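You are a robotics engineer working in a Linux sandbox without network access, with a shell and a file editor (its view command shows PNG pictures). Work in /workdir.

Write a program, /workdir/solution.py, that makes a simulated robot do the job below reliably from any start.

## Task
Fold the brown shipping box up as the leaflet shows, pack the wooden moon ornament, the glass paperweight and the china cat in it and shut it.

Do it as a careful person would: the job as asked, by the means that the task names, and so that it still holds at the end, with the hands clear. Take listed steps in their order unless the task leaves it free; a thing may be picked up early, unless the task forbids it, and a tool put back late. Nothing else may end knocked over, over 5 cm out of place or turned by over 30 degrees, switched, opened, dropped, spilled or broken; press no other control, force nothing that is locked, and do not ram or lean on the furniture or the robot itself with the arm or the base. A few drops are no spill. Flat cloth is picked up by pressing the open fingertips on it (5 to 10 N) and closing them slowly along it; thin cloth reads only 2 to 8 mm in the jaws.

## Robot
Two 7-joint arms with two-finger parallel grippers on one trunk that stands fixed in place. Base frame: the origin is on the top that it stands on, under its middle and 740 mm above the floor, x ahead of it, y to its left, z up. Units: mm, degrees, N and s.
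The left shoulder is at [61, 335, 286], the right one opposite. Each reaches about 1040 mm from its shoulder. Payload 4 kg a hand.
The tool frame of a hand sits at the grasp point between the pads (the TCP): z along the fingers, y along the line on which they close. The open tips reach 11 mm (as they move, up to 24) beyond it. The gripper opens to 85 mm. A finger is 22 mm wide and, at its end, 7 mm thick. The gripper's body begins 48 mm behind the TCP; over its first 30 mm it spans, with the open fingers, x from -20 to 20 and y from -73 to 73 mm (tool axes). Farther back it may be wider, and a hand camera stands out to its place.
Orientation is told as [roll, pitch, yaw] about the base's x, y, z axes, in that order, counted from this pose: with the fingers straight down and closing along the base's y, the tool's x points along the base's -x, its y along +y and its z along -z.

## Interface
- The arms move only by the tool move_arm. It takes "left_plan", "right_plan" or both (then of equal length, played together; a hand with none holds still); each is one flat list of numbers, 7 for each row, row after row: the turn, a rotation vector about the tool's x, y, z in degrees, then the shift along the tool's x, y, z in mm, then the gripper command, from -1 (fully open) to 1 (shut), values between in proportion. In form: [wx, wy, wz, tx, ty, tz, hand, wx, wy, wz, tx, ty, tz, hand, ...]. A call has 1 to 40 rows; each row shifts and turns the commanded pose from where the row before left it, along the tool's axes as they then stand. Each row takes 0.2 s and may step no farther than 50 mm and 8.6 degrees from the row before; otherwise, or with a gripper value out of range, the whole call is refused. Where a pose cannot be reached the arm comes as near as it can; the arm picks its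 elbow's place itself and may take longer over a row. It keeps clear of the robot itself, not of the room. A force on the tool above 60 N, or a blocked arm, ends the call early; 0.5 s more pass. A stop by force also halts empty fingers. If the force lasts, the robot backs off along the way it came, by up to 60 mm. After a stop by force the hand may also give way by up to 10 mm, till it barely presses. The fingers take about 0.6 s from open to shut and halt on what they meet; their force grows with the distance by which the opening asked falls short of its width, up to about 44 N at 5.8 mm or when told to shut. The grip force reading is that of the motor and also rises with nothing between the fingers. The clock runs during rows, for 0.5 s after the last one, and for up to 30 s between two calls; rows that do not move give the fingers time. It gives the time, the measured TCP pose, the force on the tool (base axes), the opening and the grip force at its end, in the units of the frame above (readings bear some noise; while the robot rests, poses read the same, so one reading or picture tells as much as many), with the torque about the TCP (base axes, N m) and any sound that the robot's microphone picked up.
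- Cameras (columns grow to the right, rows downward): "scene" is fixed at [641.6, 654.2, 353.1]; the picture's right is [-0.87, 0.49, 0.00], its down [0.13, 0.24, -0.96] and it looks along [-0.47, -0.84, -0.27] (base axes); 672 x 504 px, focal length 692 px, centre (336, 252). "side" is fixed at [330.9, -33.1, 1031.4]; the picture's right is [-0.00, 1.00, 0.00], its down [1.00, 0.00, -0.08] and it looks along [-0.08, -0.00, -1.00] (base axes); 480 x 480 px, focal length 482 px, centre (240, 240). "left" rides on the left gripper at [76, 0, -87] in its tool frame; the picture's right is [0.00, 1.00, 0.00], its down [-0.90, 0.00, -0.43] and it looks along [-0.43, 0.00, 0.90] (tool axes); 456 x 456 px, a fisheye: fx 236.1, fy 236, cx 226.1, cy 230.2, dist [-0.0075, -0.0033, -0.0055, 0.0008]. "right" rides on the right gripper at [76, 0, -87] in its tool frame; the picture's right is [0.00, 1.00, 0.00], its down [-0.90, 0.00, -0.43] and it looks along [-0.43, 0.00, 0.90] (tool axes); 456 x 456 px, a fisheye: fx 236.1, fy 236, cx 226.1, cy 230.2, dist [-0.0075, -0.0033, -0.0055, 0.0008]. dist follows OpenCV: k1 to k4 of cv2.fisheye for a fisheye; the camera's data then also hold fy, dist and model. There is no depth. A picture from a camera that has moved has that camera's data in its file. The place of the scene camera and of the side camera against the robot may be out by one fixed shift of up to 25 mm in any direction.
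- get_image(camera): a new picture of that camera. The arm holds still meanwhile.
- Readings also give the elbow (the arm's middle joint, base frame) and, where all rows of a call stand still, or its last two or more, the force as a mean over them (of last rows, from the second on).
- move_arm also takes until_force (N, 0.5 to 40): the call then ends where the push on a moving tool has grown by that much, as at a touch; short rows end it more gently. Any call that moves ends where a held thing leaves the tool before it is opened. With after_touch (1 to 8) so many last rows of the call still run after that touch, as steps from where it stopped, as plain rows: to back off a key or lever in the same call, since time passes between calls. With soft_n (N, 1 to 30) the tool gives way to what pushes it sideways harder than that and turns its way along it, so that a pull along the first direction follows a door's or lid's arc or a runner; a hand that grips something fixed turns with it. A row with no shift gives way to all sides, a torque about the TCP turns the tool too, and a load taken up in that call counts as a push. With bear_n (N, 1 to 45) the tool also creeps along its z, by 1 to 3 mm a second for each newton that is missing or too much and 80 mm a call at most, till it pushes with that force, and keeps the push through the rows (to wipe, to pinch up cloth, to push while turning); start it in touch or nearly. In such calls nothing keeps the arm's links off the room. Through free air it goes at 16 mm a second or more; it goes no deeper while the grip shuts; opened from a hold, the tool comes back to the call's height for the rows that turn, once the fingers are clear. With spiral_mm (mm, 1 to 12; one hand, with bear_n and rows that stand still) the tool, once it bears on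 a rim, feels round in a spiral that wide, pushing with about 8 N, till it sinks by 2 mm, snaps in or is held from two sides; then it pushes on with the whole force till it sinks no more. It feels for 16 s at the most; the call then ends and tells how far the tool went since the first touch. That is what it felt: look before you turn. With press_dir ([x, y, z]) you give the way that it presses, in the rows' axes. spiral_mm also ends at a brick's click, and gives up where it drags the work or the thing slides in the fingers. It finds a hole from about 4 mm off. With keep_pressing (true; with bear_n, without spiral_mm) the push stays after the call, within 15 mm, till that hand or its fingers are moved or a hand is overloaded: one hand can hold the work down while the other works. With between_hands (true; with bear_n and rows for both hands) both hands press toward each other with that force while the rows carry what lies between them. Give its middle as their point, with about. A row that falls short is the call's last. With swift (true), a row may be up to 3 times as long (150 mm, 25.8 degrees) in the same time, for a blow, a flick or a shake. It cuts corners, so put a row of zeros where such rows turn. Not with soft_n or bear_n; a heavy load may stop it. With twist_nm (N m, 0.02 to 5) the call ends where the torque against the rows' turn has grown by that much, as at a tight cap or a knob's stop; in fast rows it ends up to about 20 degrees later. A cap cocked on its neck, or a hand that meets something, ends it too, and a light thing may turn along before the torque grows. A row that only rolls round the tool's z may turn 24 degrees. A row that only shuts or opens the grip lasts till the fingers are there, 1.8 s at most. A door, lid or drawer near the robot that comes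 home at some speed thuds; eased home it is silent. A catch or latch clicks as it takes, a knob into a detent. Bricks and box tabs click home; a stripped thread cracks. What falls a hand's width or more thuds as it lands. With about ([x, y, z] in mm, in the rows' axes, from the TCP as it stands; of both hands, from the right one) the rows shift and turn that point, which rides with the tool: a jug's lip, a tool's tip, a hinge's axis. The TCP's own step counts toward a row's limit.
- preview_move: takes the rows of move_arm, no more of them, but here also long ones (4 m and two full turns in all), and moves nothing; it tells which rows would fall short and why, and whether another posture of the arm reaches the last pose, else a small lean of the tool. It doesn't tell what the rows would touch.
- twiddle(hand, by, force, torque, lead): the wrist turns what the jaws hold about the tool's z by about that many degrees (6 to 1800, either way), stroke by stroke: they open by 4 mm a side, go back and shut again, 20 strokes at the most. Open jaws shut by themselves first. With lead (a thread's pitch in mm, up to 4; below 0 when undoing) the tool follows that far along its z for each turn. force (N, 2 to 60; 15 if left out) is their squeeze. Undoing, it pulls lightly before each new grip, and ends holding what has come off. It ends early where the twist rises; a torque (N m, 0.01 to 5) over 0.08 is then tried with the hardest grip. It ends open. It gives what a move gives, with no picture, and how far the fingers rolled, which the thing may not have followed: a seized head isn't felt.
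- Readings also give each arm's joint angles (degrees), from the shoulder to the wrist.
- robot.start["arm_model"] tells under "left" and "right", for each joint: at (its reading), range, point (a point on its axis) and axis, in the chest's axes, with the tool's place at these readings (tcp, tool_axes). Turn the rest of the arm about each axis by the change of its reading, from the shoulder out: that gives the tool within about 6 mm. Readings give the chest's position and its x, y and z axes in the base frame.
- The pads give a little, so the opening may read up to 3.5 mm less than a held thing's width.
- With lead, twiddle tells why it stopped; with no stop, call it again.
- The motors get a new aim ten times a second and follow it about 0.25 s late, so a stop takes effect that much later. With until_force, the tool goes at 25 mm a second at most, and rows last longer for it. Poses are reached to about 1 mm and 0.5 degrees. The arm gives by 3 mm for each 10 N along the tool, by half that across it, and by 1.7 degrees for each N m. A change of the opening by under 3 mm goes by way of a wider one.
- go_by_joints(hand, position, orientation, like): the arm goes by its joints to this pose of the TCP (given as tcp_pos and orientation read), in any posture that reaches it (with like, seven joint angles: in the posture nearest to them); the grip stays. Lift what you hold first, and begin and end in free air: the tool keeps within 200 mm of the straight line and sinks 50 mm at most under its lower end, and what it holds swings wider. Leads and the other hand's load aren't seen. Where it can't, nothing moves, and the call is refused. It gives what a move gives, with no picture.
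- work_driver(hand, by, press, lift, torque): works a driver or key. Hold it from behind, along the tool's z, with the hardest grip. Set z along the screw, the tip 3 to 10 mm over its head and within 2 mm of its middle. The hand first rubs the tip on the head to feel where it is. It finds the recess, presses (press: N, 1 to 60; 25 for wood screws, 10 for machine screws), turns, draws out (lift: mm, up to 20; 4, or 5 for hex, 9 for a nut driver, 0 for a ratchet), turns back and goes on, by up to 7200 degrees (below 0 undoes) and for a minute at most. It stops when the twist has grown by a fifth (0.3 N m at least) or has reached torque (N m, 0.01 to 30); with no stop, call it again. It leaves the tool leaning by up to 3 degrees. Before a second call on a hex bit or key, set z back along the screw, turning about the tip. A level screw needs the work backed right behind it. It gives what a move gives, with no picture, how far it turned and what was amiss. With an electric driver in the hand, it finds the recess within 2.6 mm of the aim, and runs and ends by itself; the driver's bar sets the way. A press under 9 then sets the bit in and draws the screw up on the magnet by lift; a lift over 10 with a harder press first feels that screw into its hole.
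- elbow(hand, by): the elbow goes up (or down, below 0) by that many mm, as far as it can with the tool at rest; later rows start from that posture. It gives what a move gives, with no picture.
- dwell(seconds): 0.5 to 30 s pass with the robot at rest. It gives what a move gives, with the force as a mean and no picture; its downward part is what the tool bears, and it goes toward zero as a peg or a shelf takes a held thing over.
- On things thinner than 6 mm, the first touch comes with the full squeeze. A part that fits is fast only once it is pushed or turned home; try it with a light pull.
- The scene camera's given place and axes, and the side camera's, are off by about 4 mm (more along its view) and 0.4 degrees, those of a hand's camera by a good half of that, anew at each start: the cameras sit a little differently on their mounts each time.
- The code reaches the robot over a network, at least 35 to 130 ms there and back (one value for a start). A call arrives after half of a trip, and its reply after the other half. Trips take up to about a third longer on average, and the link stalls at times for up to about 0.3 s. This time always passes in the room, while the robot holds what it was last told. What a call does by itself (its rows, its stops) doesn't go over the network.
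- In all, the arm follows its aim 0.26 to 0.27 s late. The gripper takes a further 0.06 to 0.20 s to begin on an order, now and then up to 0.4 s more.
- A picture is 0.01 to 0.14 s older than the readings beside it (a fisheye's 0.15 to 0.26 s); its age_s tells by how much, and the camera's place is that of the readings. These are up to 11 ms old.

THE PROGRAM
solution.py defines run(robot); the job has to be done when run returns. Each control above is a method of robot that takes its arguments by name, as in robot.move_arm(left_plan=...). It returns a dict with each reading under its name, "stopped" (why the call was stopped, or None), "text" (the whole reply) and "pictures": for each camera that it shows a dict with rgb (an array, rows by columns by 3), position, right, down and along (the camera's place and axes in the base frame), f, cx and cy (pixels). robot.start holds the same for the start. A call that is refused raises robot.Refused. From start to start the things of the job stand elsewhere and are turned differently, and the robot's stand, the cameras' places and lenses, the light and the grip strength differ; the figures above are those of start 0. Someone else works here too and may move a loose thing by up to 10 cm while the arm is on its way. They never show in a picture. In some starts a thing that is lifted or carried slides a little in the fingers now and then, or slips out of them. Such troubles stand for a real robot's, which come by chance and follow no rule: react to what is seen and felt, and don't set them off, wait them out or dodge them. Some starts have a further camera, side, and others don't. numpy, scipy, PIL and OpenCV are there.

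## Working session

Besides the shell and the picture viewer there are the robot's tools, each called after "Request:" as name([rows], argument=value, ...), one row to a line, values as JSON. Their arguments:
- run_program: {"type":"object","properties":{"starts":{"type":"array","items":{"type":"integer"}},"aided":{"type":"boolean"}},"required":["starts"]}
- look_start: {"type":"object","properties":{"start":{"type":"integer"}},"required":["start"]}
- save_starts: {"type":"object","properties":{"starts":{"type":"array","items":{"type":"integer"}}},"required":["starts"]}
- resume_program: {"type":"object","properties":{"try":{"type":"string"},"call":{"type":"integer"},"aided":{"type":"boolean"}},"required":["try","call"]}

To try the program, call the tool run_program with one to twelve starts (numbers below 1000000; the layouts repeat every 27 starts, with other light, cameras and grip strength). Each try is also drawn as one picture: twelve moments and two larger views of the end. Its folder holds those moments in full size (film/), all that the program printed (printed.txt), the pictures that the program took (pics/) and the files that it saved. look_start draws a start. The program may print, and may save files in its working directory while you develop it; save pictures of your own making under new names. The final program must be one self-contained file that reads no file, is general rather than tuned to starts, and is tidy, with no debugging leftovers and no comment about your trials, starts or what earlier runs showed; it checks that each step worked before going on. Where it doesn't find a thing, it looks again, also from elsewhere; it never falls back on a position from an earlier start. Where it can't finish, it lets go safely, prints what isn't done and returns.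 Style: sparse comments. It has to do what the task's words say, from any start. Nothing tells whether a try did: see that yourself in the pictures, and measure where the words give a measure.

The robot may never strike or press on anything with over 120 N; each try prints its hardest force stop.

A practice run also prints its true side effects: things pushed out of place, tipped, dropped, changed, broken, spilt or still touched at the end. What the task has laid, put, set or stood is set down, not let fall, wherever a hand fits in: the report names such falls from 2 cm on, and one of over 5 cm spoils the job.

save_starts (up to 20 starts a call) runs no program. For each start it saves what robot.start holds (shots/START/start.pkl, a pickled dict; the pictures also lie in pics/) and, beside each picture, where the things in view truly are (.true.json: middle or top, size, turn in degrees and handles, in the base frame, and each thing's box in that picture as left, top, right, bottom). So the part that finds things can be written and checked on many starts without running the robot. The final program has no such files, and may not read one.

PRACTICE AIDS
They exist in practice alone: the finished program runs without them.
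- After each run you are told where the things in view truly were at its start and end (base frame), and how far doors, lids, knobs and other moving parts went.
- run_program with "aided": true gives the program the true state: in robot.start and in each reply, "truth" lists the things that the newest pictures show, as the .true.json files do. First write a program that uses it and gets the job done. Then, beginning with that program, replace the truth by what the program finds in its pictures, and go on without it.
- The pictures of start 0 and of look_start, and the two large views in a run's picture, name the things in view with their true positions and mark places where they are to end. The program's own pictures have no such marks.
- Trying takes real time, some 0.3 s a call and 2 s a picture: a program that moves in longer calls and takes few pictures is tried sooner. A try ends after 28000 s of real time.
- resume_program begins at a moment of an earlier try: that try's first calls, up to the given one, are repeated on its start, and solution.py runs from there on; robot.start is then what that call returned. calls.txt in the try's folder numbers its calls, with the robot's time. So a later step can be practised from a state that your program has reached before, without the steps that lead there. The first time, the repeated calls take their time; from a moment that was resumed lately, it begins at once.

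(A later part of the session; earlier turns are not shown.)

```bash
cd /workdir; cat src/h_job.py
```

```text
class Slide(Step):
    """Slides the box through these places: by a standing wall, or else by pressing on the flat blank."""

    def __init__(self, box, places):
        self.box, self.places = box, places
        walls = {(s * (99 + 35 * cosd(box.angles['side' + tag])), y): abs(y) / 30 for s, tag in ((1, '+'), (-1, '-'))
                 for y in (0, 35, -35) if 68 < box.angles['side' + tag] < 112}
        if box.angles['inner'] > 80:
            walls |= {(x, -73): abs(x) / 40 for x in (0, 50, -50)}
        self.pinch, self.gap = bool(walls), 28 if walls else WIDE
        ways = styles(spot=walls or {(0, 0): .5, (0, 50): 0, (0, -50): 1, (0, 190): 3},
                      turn=any_yaw(180 if walls else 90), lean=tilts(15, 30, 42))
        self.work = Role(ways, self.path, gap=self.gap, with_box=False, bears=not walls)

    def poses(self, way, places):
        yaw = way.turn + 90 * (self.pinch and way.spot[1] != -73)
        z, end = (33 + abs(way.lean) / 7, TIP) if self.pinch else (3 + abs(way.lean) / 5.5, OPEN_TIP)
        pose = reach_to((*way.spot, z), yaw, toward(yaw, way.lean), end=end)
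        return [Frame(*place).pose(pose) for place in places]

    def path(self, way):
        poses = self.poses(way, [*self.places[:-1:2], self.places[-1]])
        return [raised_to(poses[0], HOVER), *poses, raised_to(poses[-1], HOVER)]

    def motion(self, job, arm, way):
        start, *path = self.poses(way, [job.box.place, *self.places[1:]])
        if self.pinch:
            job.move(arm, raised_to(start, 62), step=25, rest=1)
            if job.move(arm, start, step=5, until_force=5):
                raise Trouble('a finger came down on the wall')
            job.grip(arm, 0)
            if arm.gap > 1:
                job.move(arm, *path, step=15, spin=5.1)
                job.box = job.box.moved(self.places[-1])
            job.grip(arm, self.gap)
        else:
            job.touch(arm, start)
            job.press(arm, 7)
            job.press(arm, 7, between(arm.aim, [shifted(arm.aim, pose[0] - start[0]) for pose in path], 15))
            job.box = job.box.moved((*self.places[-1, :2], job.box.yaw))


# The job

class Job(Hands):
    """Keeps track of the room, the box and the ornaments, and sees the steps through."""

    def __init__(self, robot):
        super().__init__(robot)
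        self.room, self.ornaments, self.views = Room(), ornaments(), []
        self.box = self.former = self.outlook = None

    def note(self, *a, **k):
        pass

    def travel(self, goals):
        """Takes the hands to these poses by free ways, parking them first if they are in each other's way."""
        legs = [(arm, pose) for arm, pose in goals.items() if norm(pose[0] - arm.aim[0]) + norm(twist(pose[1], arm.aim[1])) > 2]
        for arm in self.arms.values():
            self.raise_elbow(arm)
        if not legs:
            return
        idle = [arm for arm in self.arms.values() if not arm.pressing and not arm.carrying]
        asides = [[(arm, spot)] for arm in idle for spot in parking(arm.side)]
        asides += [[(arm, parking(arm.side)[k]) for arm in arms] for k in (1, 0, 2) for arms in (idle, idle[::-1])]
        orders = [legs, legs[::-1]][:len(legs)] + [aside + sorted(goals.items(), key=lambda leg: leg[0] is aside[0][0]) for aside in asides if aside]
        for order in orders:
            paths = self.routes(order, len(goals) == 2)
            if paths and self.follow(paths):
                return
        raise Trouble('there is no free way for the hands')

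    def routes(self, legs, paired):
        """The paths for these moves, one after another. Hands that are meant to work together may end up close."""
        poses, spheres = {arm: arm.aim for arm in self.arms.values()}, {arm: arm.spheres() for arm in self.arms.values()}
        card, paths = self.box.raised() if self.box else (), []
        for k, (arm, pose) in enumerate(legs, 1):
            gap, other = arm.gap if arm.carrying else max(arm.opening, arm.gap), spheres[self.arms[-arm.side]]
            margin, *there = self.room.margin(arm.side, *pose, gap)
            if margin < LEAST - 6 or arms_apart(*there, *other) < (LEAST - 6 if paired and k == len(legs) else 12):
                return None
            paths.append((arm, route(arm.side, poses[arm], pose, gap, self.room, card, other, arm.carrying)))
            if not paths[-1][1]:
                return None
            poses[arm], spheres[arm] = pose, there
        return paths

    def follow(self, paths):
        """Plays the paths, two of them at once where the arms stay well apart. Returns whether they could be followed."""
        if len(paths) == 2 and paths[0][0] is not paths[1][0]:
            count = max(len(path) for _, path in paths)
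            spheres = [arm_at(arm.side, *stacked(path + path[-1:] * (count - len(path))), max(arm.gap, arm.opening))[:2] for arm, path in paths]
            if arms_apart(*spheres[0], *spheres[1]).min() > 18:
                self.walk(dict(paths))
        return all(self.walk({arm: path}) for arm, path in paths)

    def walk(self, paths):
        """Uses the paths up in stretches, which are short where an elbow is near a wall. Returns whether they were in reach."""
        while paths := {arm: path for arm, path in paths.items() if path}:
            elbows = np.vstack([elbow_of(arm_at(arm.side, *stacked(path[:14]), 0)[0]) for arm, path in paths.items()])
            count = int(np.clip((self.room.from_things(elbows).min() - 65) / 8, 3, 14))
            stretches = {arm: between(arm.aim, path[:count]) for arm, path in paths.items()}
            if not self.reaches(stretches):
                return False
            self.play(stretches, rest=1)
            for arm, path in paths.items():
                del path[:count]
                self.raise_elbow(arm)
        return True

    def clear_of(self, arm, poses):
        """A parking place for the other hand that leaves this arm free at these poses."""
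        rated = PARKED[-arm.side].rate(-arm.side, None, self.room, self.arms[-arm.side])
        gaps = arms_apart(rated.centres, rated.radii, *arm_at(arm.side, *stacked(poses), WIDE)[:2]).min(1)
        return parking(-arm.side)[(np.minimum(rated.margins, gaps - 20) - rated.costs).argmax()]

    def hold(self, arm, pose, force):
        """Presses the box down and sees where that has left it."""
        if abs(self.touch(arm, self.box.pose(pose), above=12) - 1) > 8:
            raise Trouble('the holding hand met something unexpected')
        self.press(arm, force)
        if self.locate(self.look()) > 25:
            raise Trouble('the box has shifted')

    def put_down(self, arm):
        """Takes whatever a hand still carries back to where it stood, and opens."""
        if arm.carrying and arm.gap > 25:
            with suppress(Trouble):
                self.travel({arm: arm.source})
            self.move(arm, shifted(arm.aim, (2 - tip_of(arm.aim)[2]) * UP), step=5, until_force=3)
        arm.carrying = False
        self.grip(arm, min(arm.gap + 14, WIDE))

    def views_from(self, arm, pose):
        if self.room.margin(arm.side, *pose, arm.gap)[0] > 25:
            try:
                self.travel({arm: pose})
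            except Trouble:
                return
            yield self.look(arm)

    def survey(self):
        """Finds the blank and the ornaments, learns the cameras' mounts from the blank and maps the room."""
        for arm in self.arms.values():
            arm.opening = 0
        self.play({arm: between(arm.aim, [raised_to(arm.aim, 330)]) for arm in self.arms.values()})
        views, match = [], 0
        for k, (x, y, yaw) in enumerate(((370, 200, 0), (330, 150, -90), (300, 110, -170), (430, 150, -130), (380, 290, -130))):
            if k < 3 or match < .55:
                self.travel({arm: reach_to((x, y * side, 330), yaw * side) for side, arm in self.arms.items()})
                views += self.look()
            if k >= 2 and match < .55:
                learn_colours(views[2:])
                match, self.box = find_box(views, Box(0, 0, 0))
        if match < .4:
            raise Trouble('the flat box is nowhere in sight')
        learn_colours(views, self.box)
        self.box = fit_box(views, self.box, {}, calibrate=True)[0]
        self.take_stock(views)
        side = 1 if cosd(self.box.yaw) > 0 else -1
        for x, y, yaw in ((370, 420, -90), (130, 660, 0)):
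            views += next(self.views_from(self.arms[side], reach_to((x, y * side, 330), yaw * side)), [])
        self.box = fit_box(views, self.box, {}, calibrate=True, reaches=(5, 4))[0]
        self.take_stock(views)

    def take_stock(self, views):
        for ornament in self.ornaments:
            match, place = find_ornament(views, ornament, self.box, self.off_the_card)
            ornament.place = fit_ornament(views, ornament, place)[1] if match > .25 else None
        self.room.map(views, self.box, [ornament.place.origin for ornament in self.ornaments if ornament.place])

    def off_the_card(self, points):
        return np.abs((self.box.local(points)[..., :2] - (0, 65)) / (130, 230)).max(-1) > 1

    def update_room(self, but=None):
        self.room.set_loose([ornament.place.origin for ornament in self.ornaments
                             if ornament.place and not ornament.packed_at and ornament is not but])

    def sight(self, ornament, views):
        """Updates an ornament's place from views that should show it; it may have been moved or dropped."""
        last = ornament.place
        share, ornament.place = fit_ornament(views, ornament, last)
        if share < .55:
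            match, place = find_ornament(views, ornament, self.box, lambda points: norm(points - last.origin) < 170)
            share, ornament.place = fit_ornament(views, ornament, place) if match > .2 else (0, None)
        self.note('sight', name=ornament.name, share=share, place=ornament.place)
        if share < .4:
            ornament.place = None
        return ornament.place

    def search(self, ornament):
        for (x, y, yaw), side in product(((330, 150, -90), (300, 110, -170), (370, 420, -90), (130, 660, 0), (370, 420, 170)), self.arms):
            for views in self.views_from(self.arms[side], reach_to((x, y * side, 330), yaw * side)):
                match, place = find_ornament(views, ornament, self.box)
                if match > .4:
                    ornament.place = fit_ornament(views, ornament, place)[1]
                    return ornament.place
        raise Trouble(f'the {ornament.name} is nowhere in sight')

    def locate(self, views, far=False):
        """Fits the box to new views. Returns how far it is from where it was thought to be."""
        before, self.former, self.views = self.box, self.box.place, views
        loose = {name: 5 for name, angle in before.angles.items() if abs(angle) > 3}
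        box, share = fit_box(views, before, loose)
        if share < .5 or far:
            other, better = fit_box(views, find_box(views, before, before.yaw + np.arange(-36, 37, 3))[1], loose)
            box, share = (other, better) if better > share + .05 else (box, share)
        self.note('locate', box=box, share=share)
        if share < .25:
            raise Trouble('the box is not where it was')
        self.box = box
        return norm((box.place - before.place) * (1, 1, 2))

    def choose(self, options):
        """Which of these sets of crease angles the last views agree with best. The box takes it on.

        A fit of the wrong shape pulls the place off, so the place before the last fit is tried too.
        """
        boxes = [self.box.folded(angles).moved(place) for angles in options for place in (self.box.place, self.former)]
        scores = [sum(view.agreement(box) for view in self.views)
                  - sum(abs(angle - self.box.angles[name]) for name, angle in box.angles.items()) for box in boxes]
        self.note('choose', scores=np.array(scores) - max(scores))
        self.box = boxes[np.argmax(scores)]
        self.locate(self.views)
        return np.argmax(scores) // 2

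    def measure(self, panel, angles):
        self.choose([{panel: angle} for angle in (self.box.angles[panel], *angles)])
        return self.box.angles[panel]

    def begin(self, plan, work, help, opening):
        """Brings the hands to where their courses start. Returns whether the arms can follow these."""
        worker, helper = self.arms[plan.side], self.arms[-plan.side]
        courses = {helper: help or [parking(-plan.side)[plan.help.spot]], worker: work}
        worker.opening, helper.opening = opening, 0
        self.travel({arm: course[0] for arm, course in courses.items()})
        if self.locate(self.look()) > 15:
            raise Trouble('the box was moved')
        return self.reaches({arm: between(arm.aim, course) for arm, course in courses.items()})

    def lift_hands(self, first):
        """Lets go and lifts one hand after the other, slanting away from the other arm if that is in the way."""
        for arm in self.arms.values():
            if arm.carrying or not arm.pressing and arm.gap > 1.1 * arm.opening + 1:
                self.put_down(arm)
        for side, slant in product((first, -first), (0, 45)):
            arm = self.arms[side]
            if arm.pressing or tip_of(arm.aim)[2] < HOVER - 15:
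                away = unit((arm.aim[0] - self.arms[-side].aim[0]) * (1, 1, 0))
                with suppress(Trouble):
                    self.lift(arm, HOVER, slant * away)

    def slide_toward(self, place):
        """Slides the box as far toward a place as one hand can take it in one go."""
        way = Slides(self.box, self.room).way_to(place)
        counts = () if way is None else sorted({max(2, round(len(way) * share)) for share in (1, .8, .6, .4, .2, 0)}, reverse=True)
        legs = [Slide(self.box, way[:count]) for count in counts]
        for wanted in (8, LEAST):
            for slide in legs:
                plan = arrange(slide, self.box, self.room, self.arms)
                if plan.margin > wanted and self.begin(plan, slide.path(plan.work), [], slide.gap):
                    self.note('slide', place=place, stop=slide.places[-1], plan=plan)
                    slide.motion(self, self.arms[plan.side], plan.work)
                    self.lift(self.arms[plan.side], HOVER + 50)
                    self.locate(self.look(), far=True)
                    return True
        return False

    def spare_spot(self, ornament):
        """A free spot within easy reach, as far from the middle of the table as it needs to be."""
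        spots = vec(*product(range(int(self.room.rear) + 70, int(self.room.front) - 70, 30), range(-720, 721, 30), [8]))
        place = ornament.place or self.search(ornament)
        self.update_room(ornament)
        free = np.minimum(self.room.distance(spots), cKDTree(self.box.cloud()).query(spots)[0])
        reach = np.max([self.room.margin(side, *stacked([reach_to(spot, yaw) for spot in spots]), WIDE)[0]
                        for side in self.arms for yaw in (-90, 0, 90, 180)], 0)
        self.update_room()
        value = np.minimum(norm(spots - (200, 0, 0)), 520) - norm(spots - place.origin) / 5
        return spots[(value + 10 * (np.minimum(free, 65) + np.minimum(reach, AMPLE))).argmax(), :2]

    def take_measure(self, groups, limit):
        """Where the box can slide, and the least room that the steps will lack if the best is made of that."""
        if not self.outlook:
            for step in sum(groups, []):
                step.consider(self)
            self.outlook = Outlook(self.room)
        slides = Slides(self.box, self.room)
        cells = np.bincount(cell_of(slides.places[slides.lengths < np.inf]), minlength=len(PLACES)) > 0
        return slides, self.outlook.lack(groups, cells, limit)

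    def clear_the_way(self, groups):
        """Sets the ornaments aside if they stand where the folding needs the room."""
        near = [thing for thing in self.ornaments if thing.place and norm(thing.place.origin - 200 * X) < 440]
        if near and self.take_measure(groups, 2)[1] >= 2:
            for thing in sorted(near, key=lambda thing: -norm(thing.place.origin)):
                for _ in range(3):
                    if self.worked(lambda: SetAside(thing, self.spare_spot(thing)).attempt(self)):
                        break

    def make_room(self, groups):
        """Picks the next step, sliding the box to a better place first if it needs one."""
        def here():
            return min((self.outlook.lack_from(groups, step, self.box.place, limit), -self.outlook.prospect(step, self.box.place), k)
                       for k, step in enumerate(groups[0]))

        slides, least = self.take_measure(groups, 4 * Outlook.HOPELESS)
        limit = least + 40
        options = self.outlook.targets(groups, slides, limit)[:4] if here()[0] > least + 5 else []
        self.note('options', step=groups[0][0].name, least=least, now=here()[0], best=options[:1])
        for place, lack in options:
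            count = 0
            while here()[0] > lack + 2.5 and count < 7 and self.slide_toward(place):
                count += 1
                if norm(offset(self.box.place, place) * slides.free * (1, 1, 2)) < 6:
                    break
            if count:
                break
        return groups[0][here()[2]]

    def worked(self, action):
        """Whether an action worked. After any trouble the robot looks again."""
        try:
            return action()
        except Trouble as trouble:
            print(f'Looking again, as {trouble}.')
            self.recover()
            return False

    def advance(self, groups):
        """One go at one of the next steps, which is taken off the list if it has worked."""
        step = self.make_room(groups)
        done = self.worked(lambda: step.attempt(self))
        if done:
            groups[0].remove(step)
            groups[:] = filter(None, groups)
        elif step.set_back(self):
            groups.insert(0, [step.former])
        return done

    def work_through(self, groups):
        self.clear_the_way(groups)
        failures = Counter()
        while groups:
            step = groups[0][0]
            failures[step] += not self.worked(lambda: self.advance(groups))
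            if failures[step] == 8:
                raise Trouble('repeated tries failed')

    def withdraw(self):
        self.lift_hands(1 if self.arms[-1].pressing else -1)
        self.travel({arm: reach_to((330, 170 * side, 330), -100 * side) for side, arm in self.arms.items()})

    def recover(self):
        try:
            self.withdraw()
            self.locate(self.look(), far=True)
        except Trouble as trouble:
            print(f'While looking again: {trouble}.')


def run(robot):
    job, groups = Job(robot), None
    try:
        job.survey()
        groups = all_steps(job.ornaments)
        job.work_through(groups)
        print('The box is folded, packed and shut.')
    except Trouble as trouble:
        left = ', '.join(step.name for group in groups for step in group) if groups else 'the whole job'
        print(f'Stopped, as {trouble}. Not done: {left}.')
    try:
        job.withdraw()
    except Trouble as trouble:
        print(f'The hands could not be drawn back, as {trouble}.')
```

```bash
cd /workdir; cat src/f_plan.py; grep -n "bare_table" -A12 src/c_sight.py | head -60
```

```text
# Planning

AMPLE, FAIR, LEAST = 20, 6, -9
BEYOND_FINGERS = np.r_[2:5, 7:17]
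CELL = vec(20, 20, 10)
GRID = np.stack(np.meshgrid(np.arange(-60., 481, 20), np.arange(-520., 521, 20), np.arange(0., 360, 10), indexing='ij'), -1)
PLACES, MOVES = GRID.reshape(-1, 3), np.r_[np.diag(CELL), -np.diag(CELL)]


def cell_of(places):
    index = np.rint((places - PLACES[0]) / CELL).astype(int)
    return np.ravel_multi_index(np.moveaxis(index, -1, 0), GRID.shape[:3], mode=('clip', 'clip', 'wrap'))


def on_grid(place):
    return (PLACES[0, :2] <= place[:2]).all() and (place[:2] <= PLACES[-1, :2]).all()


def styles(**choices):
    """All combinations of the choices, each of which maps its values to what they cost."""
    return [SimpleNamespace(**dict(zip(choices, values)), cost=sum(choices[key][v] for key, v in zip(choices, values)))
            for values in product(*choices.values())]


def leans(*sizes):
    return {(0, 0): 0} | {tuple(toward(angle, size)): size * size / 200 for size in sizes for angle in range(0, 360, 45)}


def tilts(*sizes):
    return {0: 0} | {sign * size: size * size / 90 for size in sizes for sign in (1, -1)}


def any_yaw(spacing):
    return dict.fromkeys(range(0, 360, spacing), 0)


class Role:
    """The ways that one hand may take its part in a step, each as key poses in the box's frame."""

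    def __init__(self, ways, path, card=(), gap=0, with_box=True, bears=False):
        p, axes = stacked([stacked(path(way)) for way in ways])
        centres, radii = hand_at(p, axes, gap)
        near = np.arange(len(radii)) if bears else BEYOND_FINGERS
        clear = np.full(len(ways), 99.)
        if len(card):
            clear = (cKDTree(card).query(centres[..., near, :])[0] - radii[near]).min((1, 2)) + 16
        keep = np.flatnonzero(clear > min(22 if bears else 14, clear.max() - 4))
        self.ways, self.p, self.axes = [ways[k] for k in keep], p[keep], axes[keep]
        self.gap, self.with_box, self.bears, self.limits = gap, with_box, bears, {1: AMPLE, -1: AMPLE}
        self.costs = np.array([way.cost for way in self.ways]) + np.maximum(AMPLE - clear[keep], 0) / 4

    def rate(self, side, box, room, arm=None):
        """Each way's margin, cost and spheres with this arm."""
        p, axes = (box.point(self.p), box.axes @ self.axes) if self.with_box else (self.p, self.axes)
        margins, centres, radii = room.margin(side, p, axes, self.gap)
        costs = self.costs
        if self.bears:
            margins = np.minimum(margins, room.on_table(tip_of((p, axes))[..., 0]) - 20)
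        if arm:
            costs = costs + norm(p[:, 0] - arm.aim[0]) / 300 + np.linalg.norm(axes[:, 0] - arm.aim[1], axis=(1, 2)) / 3
        return SimpleNamespace(margins=np.minimum(margins.min(1), self.limits[side]), costs=costs, centres=centres, radii=radii)


def parking(side):
    return [reach_to((x, side * y, 330), side * yaw) for x, y, yaw in
            ((370, 200, -60), (340, 290, -45), (370, 420, -45), (130, 660, 0), (470, 260, -90))]


PARKED = {side: Role(styles(spot=dict(enumerate([0, 0, 1, 2, 2]))), lambda way: [parking(side)[way.spot]], with_box=False)
          for side in (1, -1)}


def arrange(step, box, room, arms=None):
    """The best choice of arms and ways for a step with the box where it is."""
    best = SimpleNamespace(score=-999, margin=-999)
    for side in (1, -1):
        work = step.work.rate(side, box, room, arms and arms[side])
        if (work.margins - work.costs).max() < max(best.score, -45):
            best.score = max(best.score, min(-45, work.margins.max()) - 20)
            continue
        role = step.help or PARKED[-side]
        helper = role.rate(-side, box, room, arms and arms[-side])
        margins = np.minimum(np.minimum(work.margins[:, None], helper.margins), step.hands_apart)
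        costs = work.costs[:, None] + helper.costs
        order = np.argsort(costs - margins, axis=None)[:96]
        for batch in np.array_split(order, max(1, len(order) // 8)):
            w, h = np.unravel_index(batch, costs.shape)
            if (margins - costs)[w[0], h[0]] <= best.score:
                break
            gaps = arms_apart(work.centres[w][:, :, None], work.radii, helper.centres[h][:, None], helper.radii).min((1, 2))
            least = np.minimum(margins[w, h], gaps)
            k = (least - costs[w, h]).argmax()
            if least[k] - costs[w[k], h[k]] > best.score:
                best = SimpleNamespace(score=least[k] - costs[w[k], h[k]], margin=least[k], side=side,
                                       work=step.work.ways[w[k]], help=role.ways[h[k]])
    return best


def at_places(points, places):
    return np.swapaxes((places * (1, 1, 0))[..., None] + np.tensordot(turn(UP, places[:, 2]), points, (-1, -1)), 1, 2)


def offset(a, b):
    """From place a to place b, turning the short way round."""
    change = b - a
    return np.concatenate([change[..., :2], wrap(change[..., 2:])], -1)


def setting(step, box, room):
    """How much room the card itself has for a step, and how well the table bears it."""
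    clear = room.distance(box.point(step.swept)).min(initial=99) + 2
    return min(clear, room.on_table(box.point(step.footing)[:, 0]).min())


def leeway(patches, places, room, gaps=None):
    """How much room these parts of the card have with the box at each of these places. Flat card passes under the trunk."""
    if gaps is None:
        gaps = 2 * room.on_table(at_places(vec((0, 0, 0), (0, 70, 0)), places)[..., 0]).min(1) - 140
    for patch in patches:
        standing = patch[:, 2] > 8
        for points, field in (patch[~standing], room.from_things), (patch[standing], room.distance):
            hopeful = np.flatnonzero(gaps > -20)
            for part in np.array_split(hopeful, len(hopeful) // 8000 + 1) if len(points) and len(hopeful) else ():
                gaps[part] = np.minimum(gaps[part], field(at_places(points, places[part])).min(1))
    return gaps


class Slides:
    """The places to which the box can slide, and the ways there. Only by a standing wall can it be turned."""

    def __init__(self, box, room):
        self.box, self.patches, self.free = box, box.moved((0, 0, 0)).patches(), vec(1, 1, len(box.raised()) > 0)
        places = np.vstack([box.place, PLACES if self.free[2] else PLACES[PLACES[:, 2] == 0] + box.yaw * UP])
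        gaps = leeway(self.patches, places, room)
        self.gap = gaps[0]
        keep = self.enough(places, gaps)
        self.places, self.tree = places[keep], cKDTree(self.cells(places[keep]), boxsize=(360, 360, 36))
        links = self.tree.sparse_distance_matrix(self.tree, 1.8, output_type='coo_matrix')
        links.data = (links.data + .01) * (1 + np.maximum(24 - gaps[keep][links.col], 0) / 12)
        self.lengths, self.previous = dijkstra(links, indices=0, return_predecessors=True)

    @staticmethod
    def cells(places):
        return (places / CELL + 360) % (360, 360, 36)

    def enough(self, places, gaps):
        return gaps >= np.minimum(9, self.gap - 2 + 3 * norm(offset(self.box.place, places) / CELL))

    def nearest(self, place):
        return self.tree.query(self.cells(place))[1]

    def way_to(self, place):
        way, k = [self.box.place + (place - self.box.place) * self.free], self.nearest(place)
        while (k := self.previous[k]) > 0:
            way.append(self.places[k])
        way = np.array([self.box.place, *reversed(way)])
        way[:, 2] = np.unwrap(way[:, 2], period=360)
        return way if self.lengths[self.nearest(place)] < np.inf else None


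class Outlook:
    """Rates places for the box by the steps to come, so that it isn't folded into a corner that it can't slide out of."""
    GOOD, HOPELESS = 7, 90

    def __init__(self, room):
        self.room, self.scores, self.gaps, self.maps, self.lacks, self.finds = room, {}, {}, {}, {}, []
        self.order = np.random.default_rng(0).permutation(len(PLACES))
        self.floor = leeway(Box(0, 0, 0).patches()[:1], PLACES, room)

    def prospect(self, step, place):
        key = step, *place
        if key not in self.scores:
            box = Frame(*place)
            margin = setting(step, box, self.room)
            self.scores[key] = margin - 60 if margin < LEAST else min(margin, arrange(step, box, self.room).score)
        return self.scores[key]

    def regions(self, step, groups):
        """Numbers the regions of the grid within which the box can slide once this is done first of the steps to come.

        The second map also numbers the places at their borders.
        """
        others = tuple(other for other in groups[0] if other is not step)
        if (step, others) not in self.maps:
            free = self.floor > 11
            for patch in step.after.folded({name: other.before.angles[name] for other in others for name in other.result}).patches():
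                if patch.tobytes() not in self.gaps:
                    self.gaps[patch.tobytes()] = leeway([patch], PLACES, self.room, self.floor.copy())
                free &= self.gaps[patch.tobytes()] > 11
            free = free.reshape(GRID.shape[:3])
            labels, count = ndimage.label(np.dstack([free, free[..., :1]]), np.ones((3, 3, 3)))
            seams = np.zeros((count + 1, count + 1))
            seams[labels[..., 0], labels[..., -1]] = 1
            labels = connected_components(seams)[1][labels[..., :-1]]
            self.maps[step, others] = labels.ravel(), np.where(free, labels, ndimage.maximum_filter(labels, 3, mode='wrap')).ravel()
        return self.maps[step, others]

    def best(self, step, cells):
        """The best prospect found for a step among these places of the grid, starting from those that suit other steps."""
        found, budget = {}, 120
        for k in [k for k in self.finds[::-1] if cells[k]] + list(self.order[cells[self.order]][:1500]):
            found[k] = self.prospect(step, PLACES[k])
            budget -= 1 if found[k] > LEAST - 60 else .05
            if found[k] >= self.GOOD or budget < 0:
                break
        for seeds in 5, 4, 3, 2, 1, 1, 1:
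            if max(found.values()) < self.GOOD:
                tops = PLACES[sorted(found, key=found.get)[-seeds:]]
                found |= {k: self.prospect(step, PLACES[k]) for k in cell_of(tops[:, None] + MOVES).ravel() if cells[k]}
        top = max(found, key=found.get)
        self.finds = [k for k in self.finds if k != top] + [top] * int(found[top] > LEAST)
        return found[top]

    def want(self, score):
        return max(0, self.GOOD - score, self.GOOD - 2 * score) + self.HOPELESS * (score < LEAST)

    def lack(self, groups, cells, limit):
        """The least room that the steps will lack in all, up to a limit, with the box free to slide among these places."""
        least = limit if groups else 0
        for step in groups[0] if groups else ():
            regions = self.regions(step, groups)[1]
            sizes = np.bincount(regions[cells & (regions > 0)], minlength=1)
            for region in np.argsort(-sizes)[:3]:
                if sizes[region] and least > 1:
                    want = self.want(self.best(step, cells & (regions == region)))
                    if want < least - 1:
                        least = min(least, want + self.lack_after(groups, step, region, least - want))
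        return least

    def lack_after(self, groups, step, region, limit):
        others = tuple(other for other in groups[0] if other is not step)
        lack, bound = self.lacks.get((step, others, region), (0, 0))
        if bound <= lack < limit:
            cells = (self.regions(step, groups)[0] == region) & (region > 0)
            lack = self.lack([others] * bool(others) + groups[1:], cells, limit)
            self.lacks[step, others, region] = lack, limit
        return lack

    def lack_from(self, groups, step, place, limit):
        """What a step lacks at a place and the later ones will then lack, up to a limit."""
        want = self.want(self.prospect(step, place))
        if want < limit:
            want += self.lack_after(groups, step, self.regions(step, groups)[1][cell_of(place)], limit - want)
        return min(want, limit)

    def targets(self, groups, slides, limit):
        """Places and what is lacking from there on, best first: good for one of the next steps, and for many after it."""
        values, lacks = {}, {}

        def rate(places):
            places = np.array([place for place in places if tuple(place) not in values and on_grid(place)]).reshape(-1, 3)
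            for place in places[slides.enough(places, leeway(slides.patches, places, self.room))] if len(places) else ():
                length = slides.lengths[slides.nearest(place)]
                if length < np.inf:
                    lacks[tuple(place)] = lack = min(self.lack_from(groups, step, place, limit) for step in groups[0])
                    scores = (score for group in groups for score in sorted((self.prospect(step, place) for step in group), reverse=True))
                    least = next(scores)
                    values[tuple(place)] = 2 * min(least, 16) - 4 * lack - length
                    while least > 0 and lack < limit:
                        least = min(least, next(scores, 0))
                        values[tuple(place)] += np.clip(least, 0, 14)
            return sorted(values, key=values.get, reverse=True)

        reached = np.flatnonzero(slides.lengths < np.inf)
        order = reached[np.argsort(np.random.default_rng(0).random(len(reached)) * (slides.lengths[reached] + 6))]
        known = [place for (step, *place), score in self.scores.items() if step in groups[0] and score > LEAST]
        known = [slides.box.place + (place - slides.box.place) * slides.free for place in [*known[-150:], *PLACES[self.finds]]]
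        ranked = rate([*known, *slides.places[order[:150]]])
        for seeds, size in ((5, 1), (4, 1), (3, 1), (2, 1), (2, .5), (1, .5), (1, .25)):
            ranked = rate([seed + move * slides.free * size for seed in ranked[:seeds] for move in MOVES])
        return [(vec(*place), lacks[place]) for place in ranked]


def as_state(side, pose):
    """A pose as fingertip position, yaw and lean, with the yaw counted the way the wrist can turn."""
    yaw, lean = yaw_and_lean(pose[1])
    outward = bearing(pose[0] - WRIST * pose[1][:, 2] - SHOULDERS[side])
    return np.r_[tip_of(pose), outward + wrap(yaw - outward), lean]


def as_poses(states):
    axes = down(states[..., 3], states[..., 4:])
    return states[..., :3] - axes @ TIP, axes


def route(side, start, goal, gap, room, card, other, load=False):
    """A free way for one arm, as poses at short steps, or None. A load is kept low."""
    a, b = as_state(side, start), as_state(side, goal)
    floor, tree = min(a[2], b[2]), cKDTree(card) if len(card) else None
    pace = vec(45, 45, 40, 8, 8, 8)

    def rate(ways):
        states = (ways[:, :-1, None] + np.linspace(0, 1, 11)[:, None] * np.diff(ways, axis=1)[:, :, None]).reshape(len(ways), -1, 6)
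        p, axes = as_poses(states)
        margins, centres, radii = room.margin(side, p, axes, gap)
        margins = np.minimum(margins, arms_apart(centres, radii, *other))
        if load:
            centres, radii = np.concatenate([p[:, :, None], centres], 2), np.r_[26, radii]
            margins = np.minimum(margins, room.distance(p) - 30)
        if tree:
            margins = np.minimum(margins, (tree.query(centres[:, :, :17], distance_upper_bound=90)[0] - radii[:17]).min(-1))
        from_ends = [margins[:, k, None] - 1 + norm((states - end) / pace) * 6 for k, end in ((0, a), (-1, b))]
        wanted = np.minimum(np.minimum(*from_ends), 14 if load else 22)
        lack = np.maximum(wanted - margins, 0)
        rows = (np.abs(np.diff(ways, axis=1)) / pace).max(-1).sum(1)
        fit = (margins > np.minimum(wanted, 8) - 4).all(1)
        return rows + 2 * lack.max(1) + 3 * lack.mean(1) + 100 * ~fit + load * states[..., 2].mean(1) / 3, fit

    ways = []
    for height, bulge in product((0, 70, 130, 200, 270, 340), (None, 270, 340, 420)):
        first, last = (np.r_[end[:2], max(end[2], height), end[3:]] for end in (a, b))
        middle = (first + last) / 2
        if bulge:
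            headings = [bearing(end[:3] - SHOULDERS[side]) for end in (a, b)]
            middle[:2] = SHOULDERS[side][:2] + toward(np.mean(headings), bulge)
        ways.append([a, first, middle, last, b])
    ways, chance = np.array(ways), np.random.default_rng(0)
    costs, fit = rate(ways)
    for attempt in range(14):
        order = costs.argsort()[:6]
        ways, costs, fit = ways[order], costs[order], fit[order]
        if fit[0] and attempt >= (5 if load else 0):
            break
        tried = np.repeat(ways, 12, 0)
        tried[:, 1:-1] += chance.normal(size=(len(tried), 3, 6)) * pace * chance.uniform(.1, 1.5, (len(tried), 3, 1)) * (1, 1, 1, 2, .8, .8)
        tried[:, 1:-1, 2], tried[..., 4:] = np.maximum(tried[:, 1:-1, 2], floor), np.clip(tried[..., 4:], -50, 50)
        ways, (costs, fit) = np.vstack([ways, tried]), (np.r_[old, new] for old, new in zip((costs, fit), rate(tried)))
    if not fit[costs.argmin()]:
        return None
    way = ways[costs.argmin()]
    states = [np.linspace(u, v, int((np.abs(v - u) / pace).max()) + 2)[1:] for u, v in zip(way, way[1:]) if norm(v - u) > 1]
    return between(start, list(zip(*as_poses(np.vstack(states))))) if states else [goal]
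88:    def bare_table(self):
89-        red, yellow = self.tints(1.5)
90-        smooth = ndimage.gaussian_gradient_magnitude(np.log(self.rgb.mean(2) + 4), 1.2) < .018
91-        return (np.abs(red) < .045) & (yellow - 1.2 * red > -.034) & (yellow < .13) & smooth
92-
93-
94-def plan_view(views, masks, points):
95-    """For each point, the number of views that show it in their mask and the number that show it at all."""
96-    hits, seen = np.zeros((2, *points.shape[:-1]))
97-    for view, mask in zip(views, masks):
98-        found = view.sample(view.clear * (1 + mask), view.project(points))
99-        hits += found == 2
100-        seen += found > 0
```

```bash
cd /workdir; sed -n 1,70p src/g_steps.py; grep -n "^class Carry" src/g_steps.py; awk '/^class Carry/,/^class Preclose/' src/g_steps.py; cat dev/tc.py; cat dev/sm.py
```

```text
# The steps

HOVER = 110


def holding(spots, card):
    ways = styles(spot=spots, yaw=any_yaw(90), lean=leans(20))
    return Role(ways, lambda way: [reach_to((*way.spot, z), way.yaw, way.lean) for z in (HOVER, 3)], card, bears=True)


class Step:
    """A step of the job. The working hand makes the fold while the other holds the box down.

    Subclasses give the name, the crease angles that result, the ways of each hand and the motion.
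    """
    result, help, press, hold_height, gap, hover = {}, None, 42, 3, 0, HOVER
    former, finished = None, False
    footing = np.array([(x, y, 0) for x in (-60, 60) for y in (-50, 50)], float)

    def prepare(self, before):
        """Works out the card's shapes during the step, from its shape before."""
        self.before, self.after = before, before.folded(self.result)
        inside = vec(*product(range(-80, 81, 40), (-60, 0, 60), [10]))
        clouds = np.array([shape.cloud() for shape in (before, *self.shapes())])
        rising = clouds[:, clouds[..., 2].max(0) > 8].reshape(-1, 3)
        self.swept = np.unique(np.vstack([inside, np.maximum(rising, (-999, -999, 10))]), axis=0)

    def shapes(self):
        return [self.before, self.after]

    def card_except(self, *names):
        return self.before.folded(dict.fromkeys(names, 0)).raised()

    @cached_property
    def hands_apart(self):
        if not self.help:
            return AMPLE
        (work, a), (helper, b) = (hand_at(role.p, role.axes, role.gap) for role in (self.work, self.help))
        return np.array([apart(way[:, None, None], a, helper, b).min((0, 2)) for way in work])

    def courses(self, plan):
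        """The key poses of the two hands, in the box's frame."""
        path, held = self.path(plan.work), self.help and self.hold_pose(plan.help)
        return [raised_to(path[0], self.hover), *path], [raised_to(held, HOVER), shifted(held, -15 * UP)] if held else []

    def hold_pose(self, way):
        return reach_to((*way.spot, self.hold_height), way.yaw, way.lean)

    def consider(self, job):
        """Takes in whatever else than the box the step depends on."""

    def attempt(self, job):
        """One go at the step. Returns whether the pictures then show it done."""
        plan = arrange(self, job.box, job.room, job.arms)
        job.note('plan', step=self.name, plan=plan)
        if min(plan.margin, setting(self, job.box, job.room)) < LEAST:
            raise Trouble('there is no room for it')
        self.work.costs[self.work.ways.index(plan.work)] += 4
        if not job.begin(plan, *([job.box.pose(pose) for pose in course] for course in self.courses(plan)), self.gap):
            raise Trouble('the arms would not reach')
        self.finished = False
        try:
            self.perform(job, plan)
            job.box, self.finished = job.box.folded(self.result), True
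        except Trouble as trouble:
            print(f'While {self.name}: {trouble}.')
        job.lift_hands(plan.side)
        job.locate(job.look())
        return self.done(job)

484:class Carry(Step):
class Carry(Step):
    """Takes an ornament and sets it down elsewhere. The hand keeps its lean, so the ornament stays upright."""
    gap, LEANS = 70, tilts(12, 24, 34, 44)

    @staticmethod
    def grasp(frame, yaw, lean, z):
        return frame.pose(reach_to((0, 0, z + 13 + abs(lean) / 7), yaw, toward(yaw, lean), end=10 * UP))

    def setting_down(self, frame, yaws, **options):
        return Role(styles(yaw=yaws, lean=self.LEANS), lambda way: [self.grasp(frame, way.yaw, way.lean, z) for z in (65, 3)],
                    gap=self.gap, **options)

    def consider(self, job):
        """Finds each arm's best grasp for each lean, with the ornament where it now stands."""
        place, turns = self.ornament.place, self.ornament.turns
        if place:
            skews = {yaw: abs(wrap(yaw * 360 / turns)) * turns / 360 * (turns > 10) for yaw in range(0, 360, 15)}
            ways = styles(yaw={yaw: min(skew / 4, 9) for yaw, skew in skews.items() if skew < 20 or turns > 90}, lean=dict.fromkeys(self.LEANS, 0))
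            role = Role(ways, lambda way: [self.grasp(place, way.yaw, way.lean, z) for z in (85, 0)], gap=self.gap, with_box=False)
            job.update_room(self.ornament)
            self.grasps = {}
            for side, arm in job.arms.items():
                rated = role.rate(side, None, job.room, arm)
                order = (rated.margins - rated.costs).argsort()
                best = {role.ways[k].lean: (role.ways[k].yaw, rated.margins[k] - role.ways[k].cost) for k in order}
                self.grasps[side] = {lean: yaw for lean, (yaw, _) in best.items()}
                self.work.limits[side] = vec(*[best[way.lean][1] for way in self.work.ways])
            job.update_room()

    def approach(self, job):
        """Brings an open hand over the ornament, as often as it turns out to stand elsewhere."""
        ornament = self.ornament
        for _ in range(4):
            expected = ornament.place or job.search(ornament)
            self.consider(job)
            plan = arrange(self, job.box, job.room, job.arms)
            job.note('carry', plan=plan, yaw=plan.margin > LEAST and self.grasps[plan.side][plan.work.lean])
            if plan.margin < LEAST:
                raise Trouble('no hand can get at it')
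            arm, yaw = job.arms[plan.side], self.grasps[plan.side][plan.work.lean]
            arm.opening = 78
            over = self.grasp(expected, yaw, plan.work.lean, 85)
            drop = self.grasp(self.goal(job), plan.work.yaw, plan.work.lean, 65)
            job.travel({job.arms[-plan.side]: job.clear_of(arm, between(over, [drop], 150, 40) + [over]), arm: over})
            place = job.sight(ornament, job.look(arm))
            if place and norm(place.origin - expected.origin) < 20:
                turned = wrap((place.yaw - expected.yaw) * 360 / ornament.turns) * ornament.turns / 360
                if abs(turned) < 16:
                    return plan, Frame(*place.origin[:2], expected.yaw + turned * (ornament.turns > 10) + yaw)
        raise Trouble('it was not where it was last seen')

    def take(self, job, arm, spot, lean):
        ornament = self.ornament
        job.move(arm, self.grasp(spot, 0, lean, 42), step=25)
        if not job.sight(ornament, job.look(arm)) or norm(ornament.place.origin - spot.origin) > 9:
            raise Trouble('it was moved')
        if job.move(arm, self.grasp(spot, 0, lean, 0), step=5, until_force=5):
            raise Trouble('a finger came down on something')
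        job.grip(arm, 0)
        job.note('grasp', gap=arm.gap, force=arm.force)
        if not ornament.width - 7 < arm.gap < 62:
            raise Trouble('the fingers missed it')
        arm.carrying, arm.source = True, self.grasp(spot, 0, lean, 16)
        job.update_room(ornament)
        job.move(arm, arm.source, step=8)

    def attempt(self, job):
        job.outlook = None
        plan, spot = self.approach(job)
        arm, way = job.arms[plan.side], plan.work

        def setting(z):
            return self.grasp(self.goal(job), way.yaw, way.lean, z + 3)

        try:
            self.take(job, arm, spot, way.lean)
            width = arm.gap
            for _ in range(3):
                job.travel({arm: setting(62)})
                if arm.gap < width - 8:
                    raise Trouble('it slipped out of the fingers')
                if job.locate(job.look()) < 10:
                    break
            job.move(arm, setting(62), setting(22), step=15, rest=1)
            job.move(arm, setting(-8), step=3, until_force=2.5)
            job.note('set', z=arm.pose[0][2] - setting(0)[0][2], gap=arm.gap)
            self.ornament.place, arm.carrying = self.goal(job).inner(0, 0, way.yaw + self.ornament.place.yaw - spot.yaw), False
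            job.grip(arm, width + 12)
            job.move(arm, setting(20), setting(100), step=20)
        except Trouble as trouble:
            print(f'While {self.name}: {trouble}.')
            if arm.carrying and arm.gap < 25:
                self.ornament.place = Frame(*tip_of(arm.pose)[:2], 0)
            job.put_down(arm)
            job.lift(arm, HOVER)
        with suppress(Trouble):
            job.locate(job.look())
        done = bool(self.ornament.place and job.sight(self.ornament, job.views)) and self.done(job)
        job.update_room()
        return done


class SetAside(Carry):
    """Takes an ornament out of the way of the folding."""

    def __init__(self, ornament, spot):
        self.name, self.ornament, self.spot = f'setting the {ornament.name} aside', ornament, Frame(*spot, 0)
        self.work = self.setting_down(self.spot, any_yaw(45), with_box=False)

    def goal(self, job):
        return self.spot

    def done(self, job):
        return norm(self.ornament.place.origin - self.spot.origin) < 40


class Pack(Carry):
    def __init__(self, ornament):
        self.name, self.ornament = f'packing the {ornament.name}', ornament

    @cached_property
    def work(self):
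        slot = self.ornament.slot
        return self.setting_down(Frame(*slot, 0), any_yaw(180 if abs(slot[0]) > 20 else 90), card=self.before.raised())

    def goal(self, job):
        """The spot nearest to its own that the packed ornaments leave free."""
        others = [other.packed_at for other in job.ornaments if other.packed_at]
        slots = vec(*product(range(-60, 61, 4), range(-22, 39, 6)))
        room = np.min([np.full(len(slots), 62), *(norm(slots - other) for other in others)], 0)
        return job.box.inner(*slots[(room - norm(slots - self.ornament.slot) / 20).argmax()], 0)

    def done(self, job):
        x, y = job.box.local(self.ornament.place.origin)[:2]
        if abs(x) < 70 and -40 < y < 52:
            self.ornament.packed_at = x, y
        return bool(self.ornament.packed_at)


class Preclose(Step):
"""table tint against brightness, on table points that are surely bare"""
from lk import *
def survey(run):
    d=glob.glob(f'/workdir/runs/{run}*')[0]
    end=int(re.search(r'#(\d+) \d+s survey',open(d+'/log.txt').read())[1])
    al=sorted(int(f.split('look')[-1][:-4]) for f in glob.glob(d+'/look*.pkl'))
    R=pickle.load(open(d+'/room.pkl','rb'))
    cams={v.name:v.camera for v in load(run,min(c for c in al if c>end))[0]}
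    views=[];T={}
    for c in al:
        if c<=end:
            V,_,_,D=load(run,c); T=D['truth']
            for v in V:
                k=cams.get(v.name,v.camera); v.camera.mount,v.camera.table,v.camera.card=k.mount,k.table,k.card; views.append(v)
    return views,Box(*R['box']),R,T
if __name__=='__main__':
    views,box,R,T=survey(sys.argv[1])
    for v in views:
        red,yel=v.tints(1.5); L=v.rgb.mean(2); sm=ndimage.gaussian_gradient_magnitude(np.log(L+4),1.2)<.018
        m=v.clear&sm&(np.abs(red)<.06)&(yel-1.2*red>-.07)&(yel<.13)&(v.sample(np.zeros_like(L),np.zeros((1,2)))[0]==0)
        g=table_grid(10,0); ok=(g[...,0]>-50)&(g[...,0]<290)&(g[...,1]>-760)&(g[...,1]<400)
        px=v.project(g[ok]); s=v.sample(m,px)>0
        l,r,y=[v.sample(a,px)[s] for a in (L,red,yel)]
        print(v.name,v.camera.table.round(3),' | '.join(f'{a}: {np.median(r[k]):.3f} {np.median((y-1.2*r)[k]):.3f}' for a in range(80,240,20) if (k:=(l>=a)&(l<a+20)).sum()>30))
"""sm.py RUN: survey views with open ground marked"""
from lk import *
d=glob.glob(f'/workdir/runs/{sys.argv[1]}*')[0]
end=int(re.search(r'#(\d+) \d+s survey',open(d+'/log.txt').read())[1])
calls=[c for c in sorted(int(f[-7:-4]) for f in glob.glob(d+'/look0*.pkl')) if c<=end]
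R=pickle.load(open(d+'/room.pkl','rb')); box=Box(*R['box'])
last=load(sys.argv[1],min(c for c in sorted(int(f[-7:-4]) for f in glob.glob(d+'/look0*.pkl')) if c>end))[0]
cams={v.name:v.camera for v in last}
ims=[];L=[];views=[]
for c in calls:
    for v in load(sys.argv[1],c)[0]:
        v.camera.mount,v.camera.table,v.camera.card=cams[v.name].mount,cams[v.name].table,cams[v.name].card
        views.append(v)
        im=v.lens['rgb'][...,::-1].copy(); g=open_ground(v,box)
        for m,col in ((g>12000,(0,255,0)),((g>2500)&(g<=12000),(0,255,255))):
            cs,_=cv2.findContours((m&v.clear).astype(np.uint8),cv2.RETR_LIST,cv2.CHAIN_APPROX_NONE); cv2.drawContours(im,cs,-1,col,1)
        ims.append(im); L.append(f'{c} {v.name}')
if __name__=='__main__': mont(ims,'/workdir/m1.png',4,456,L)
```

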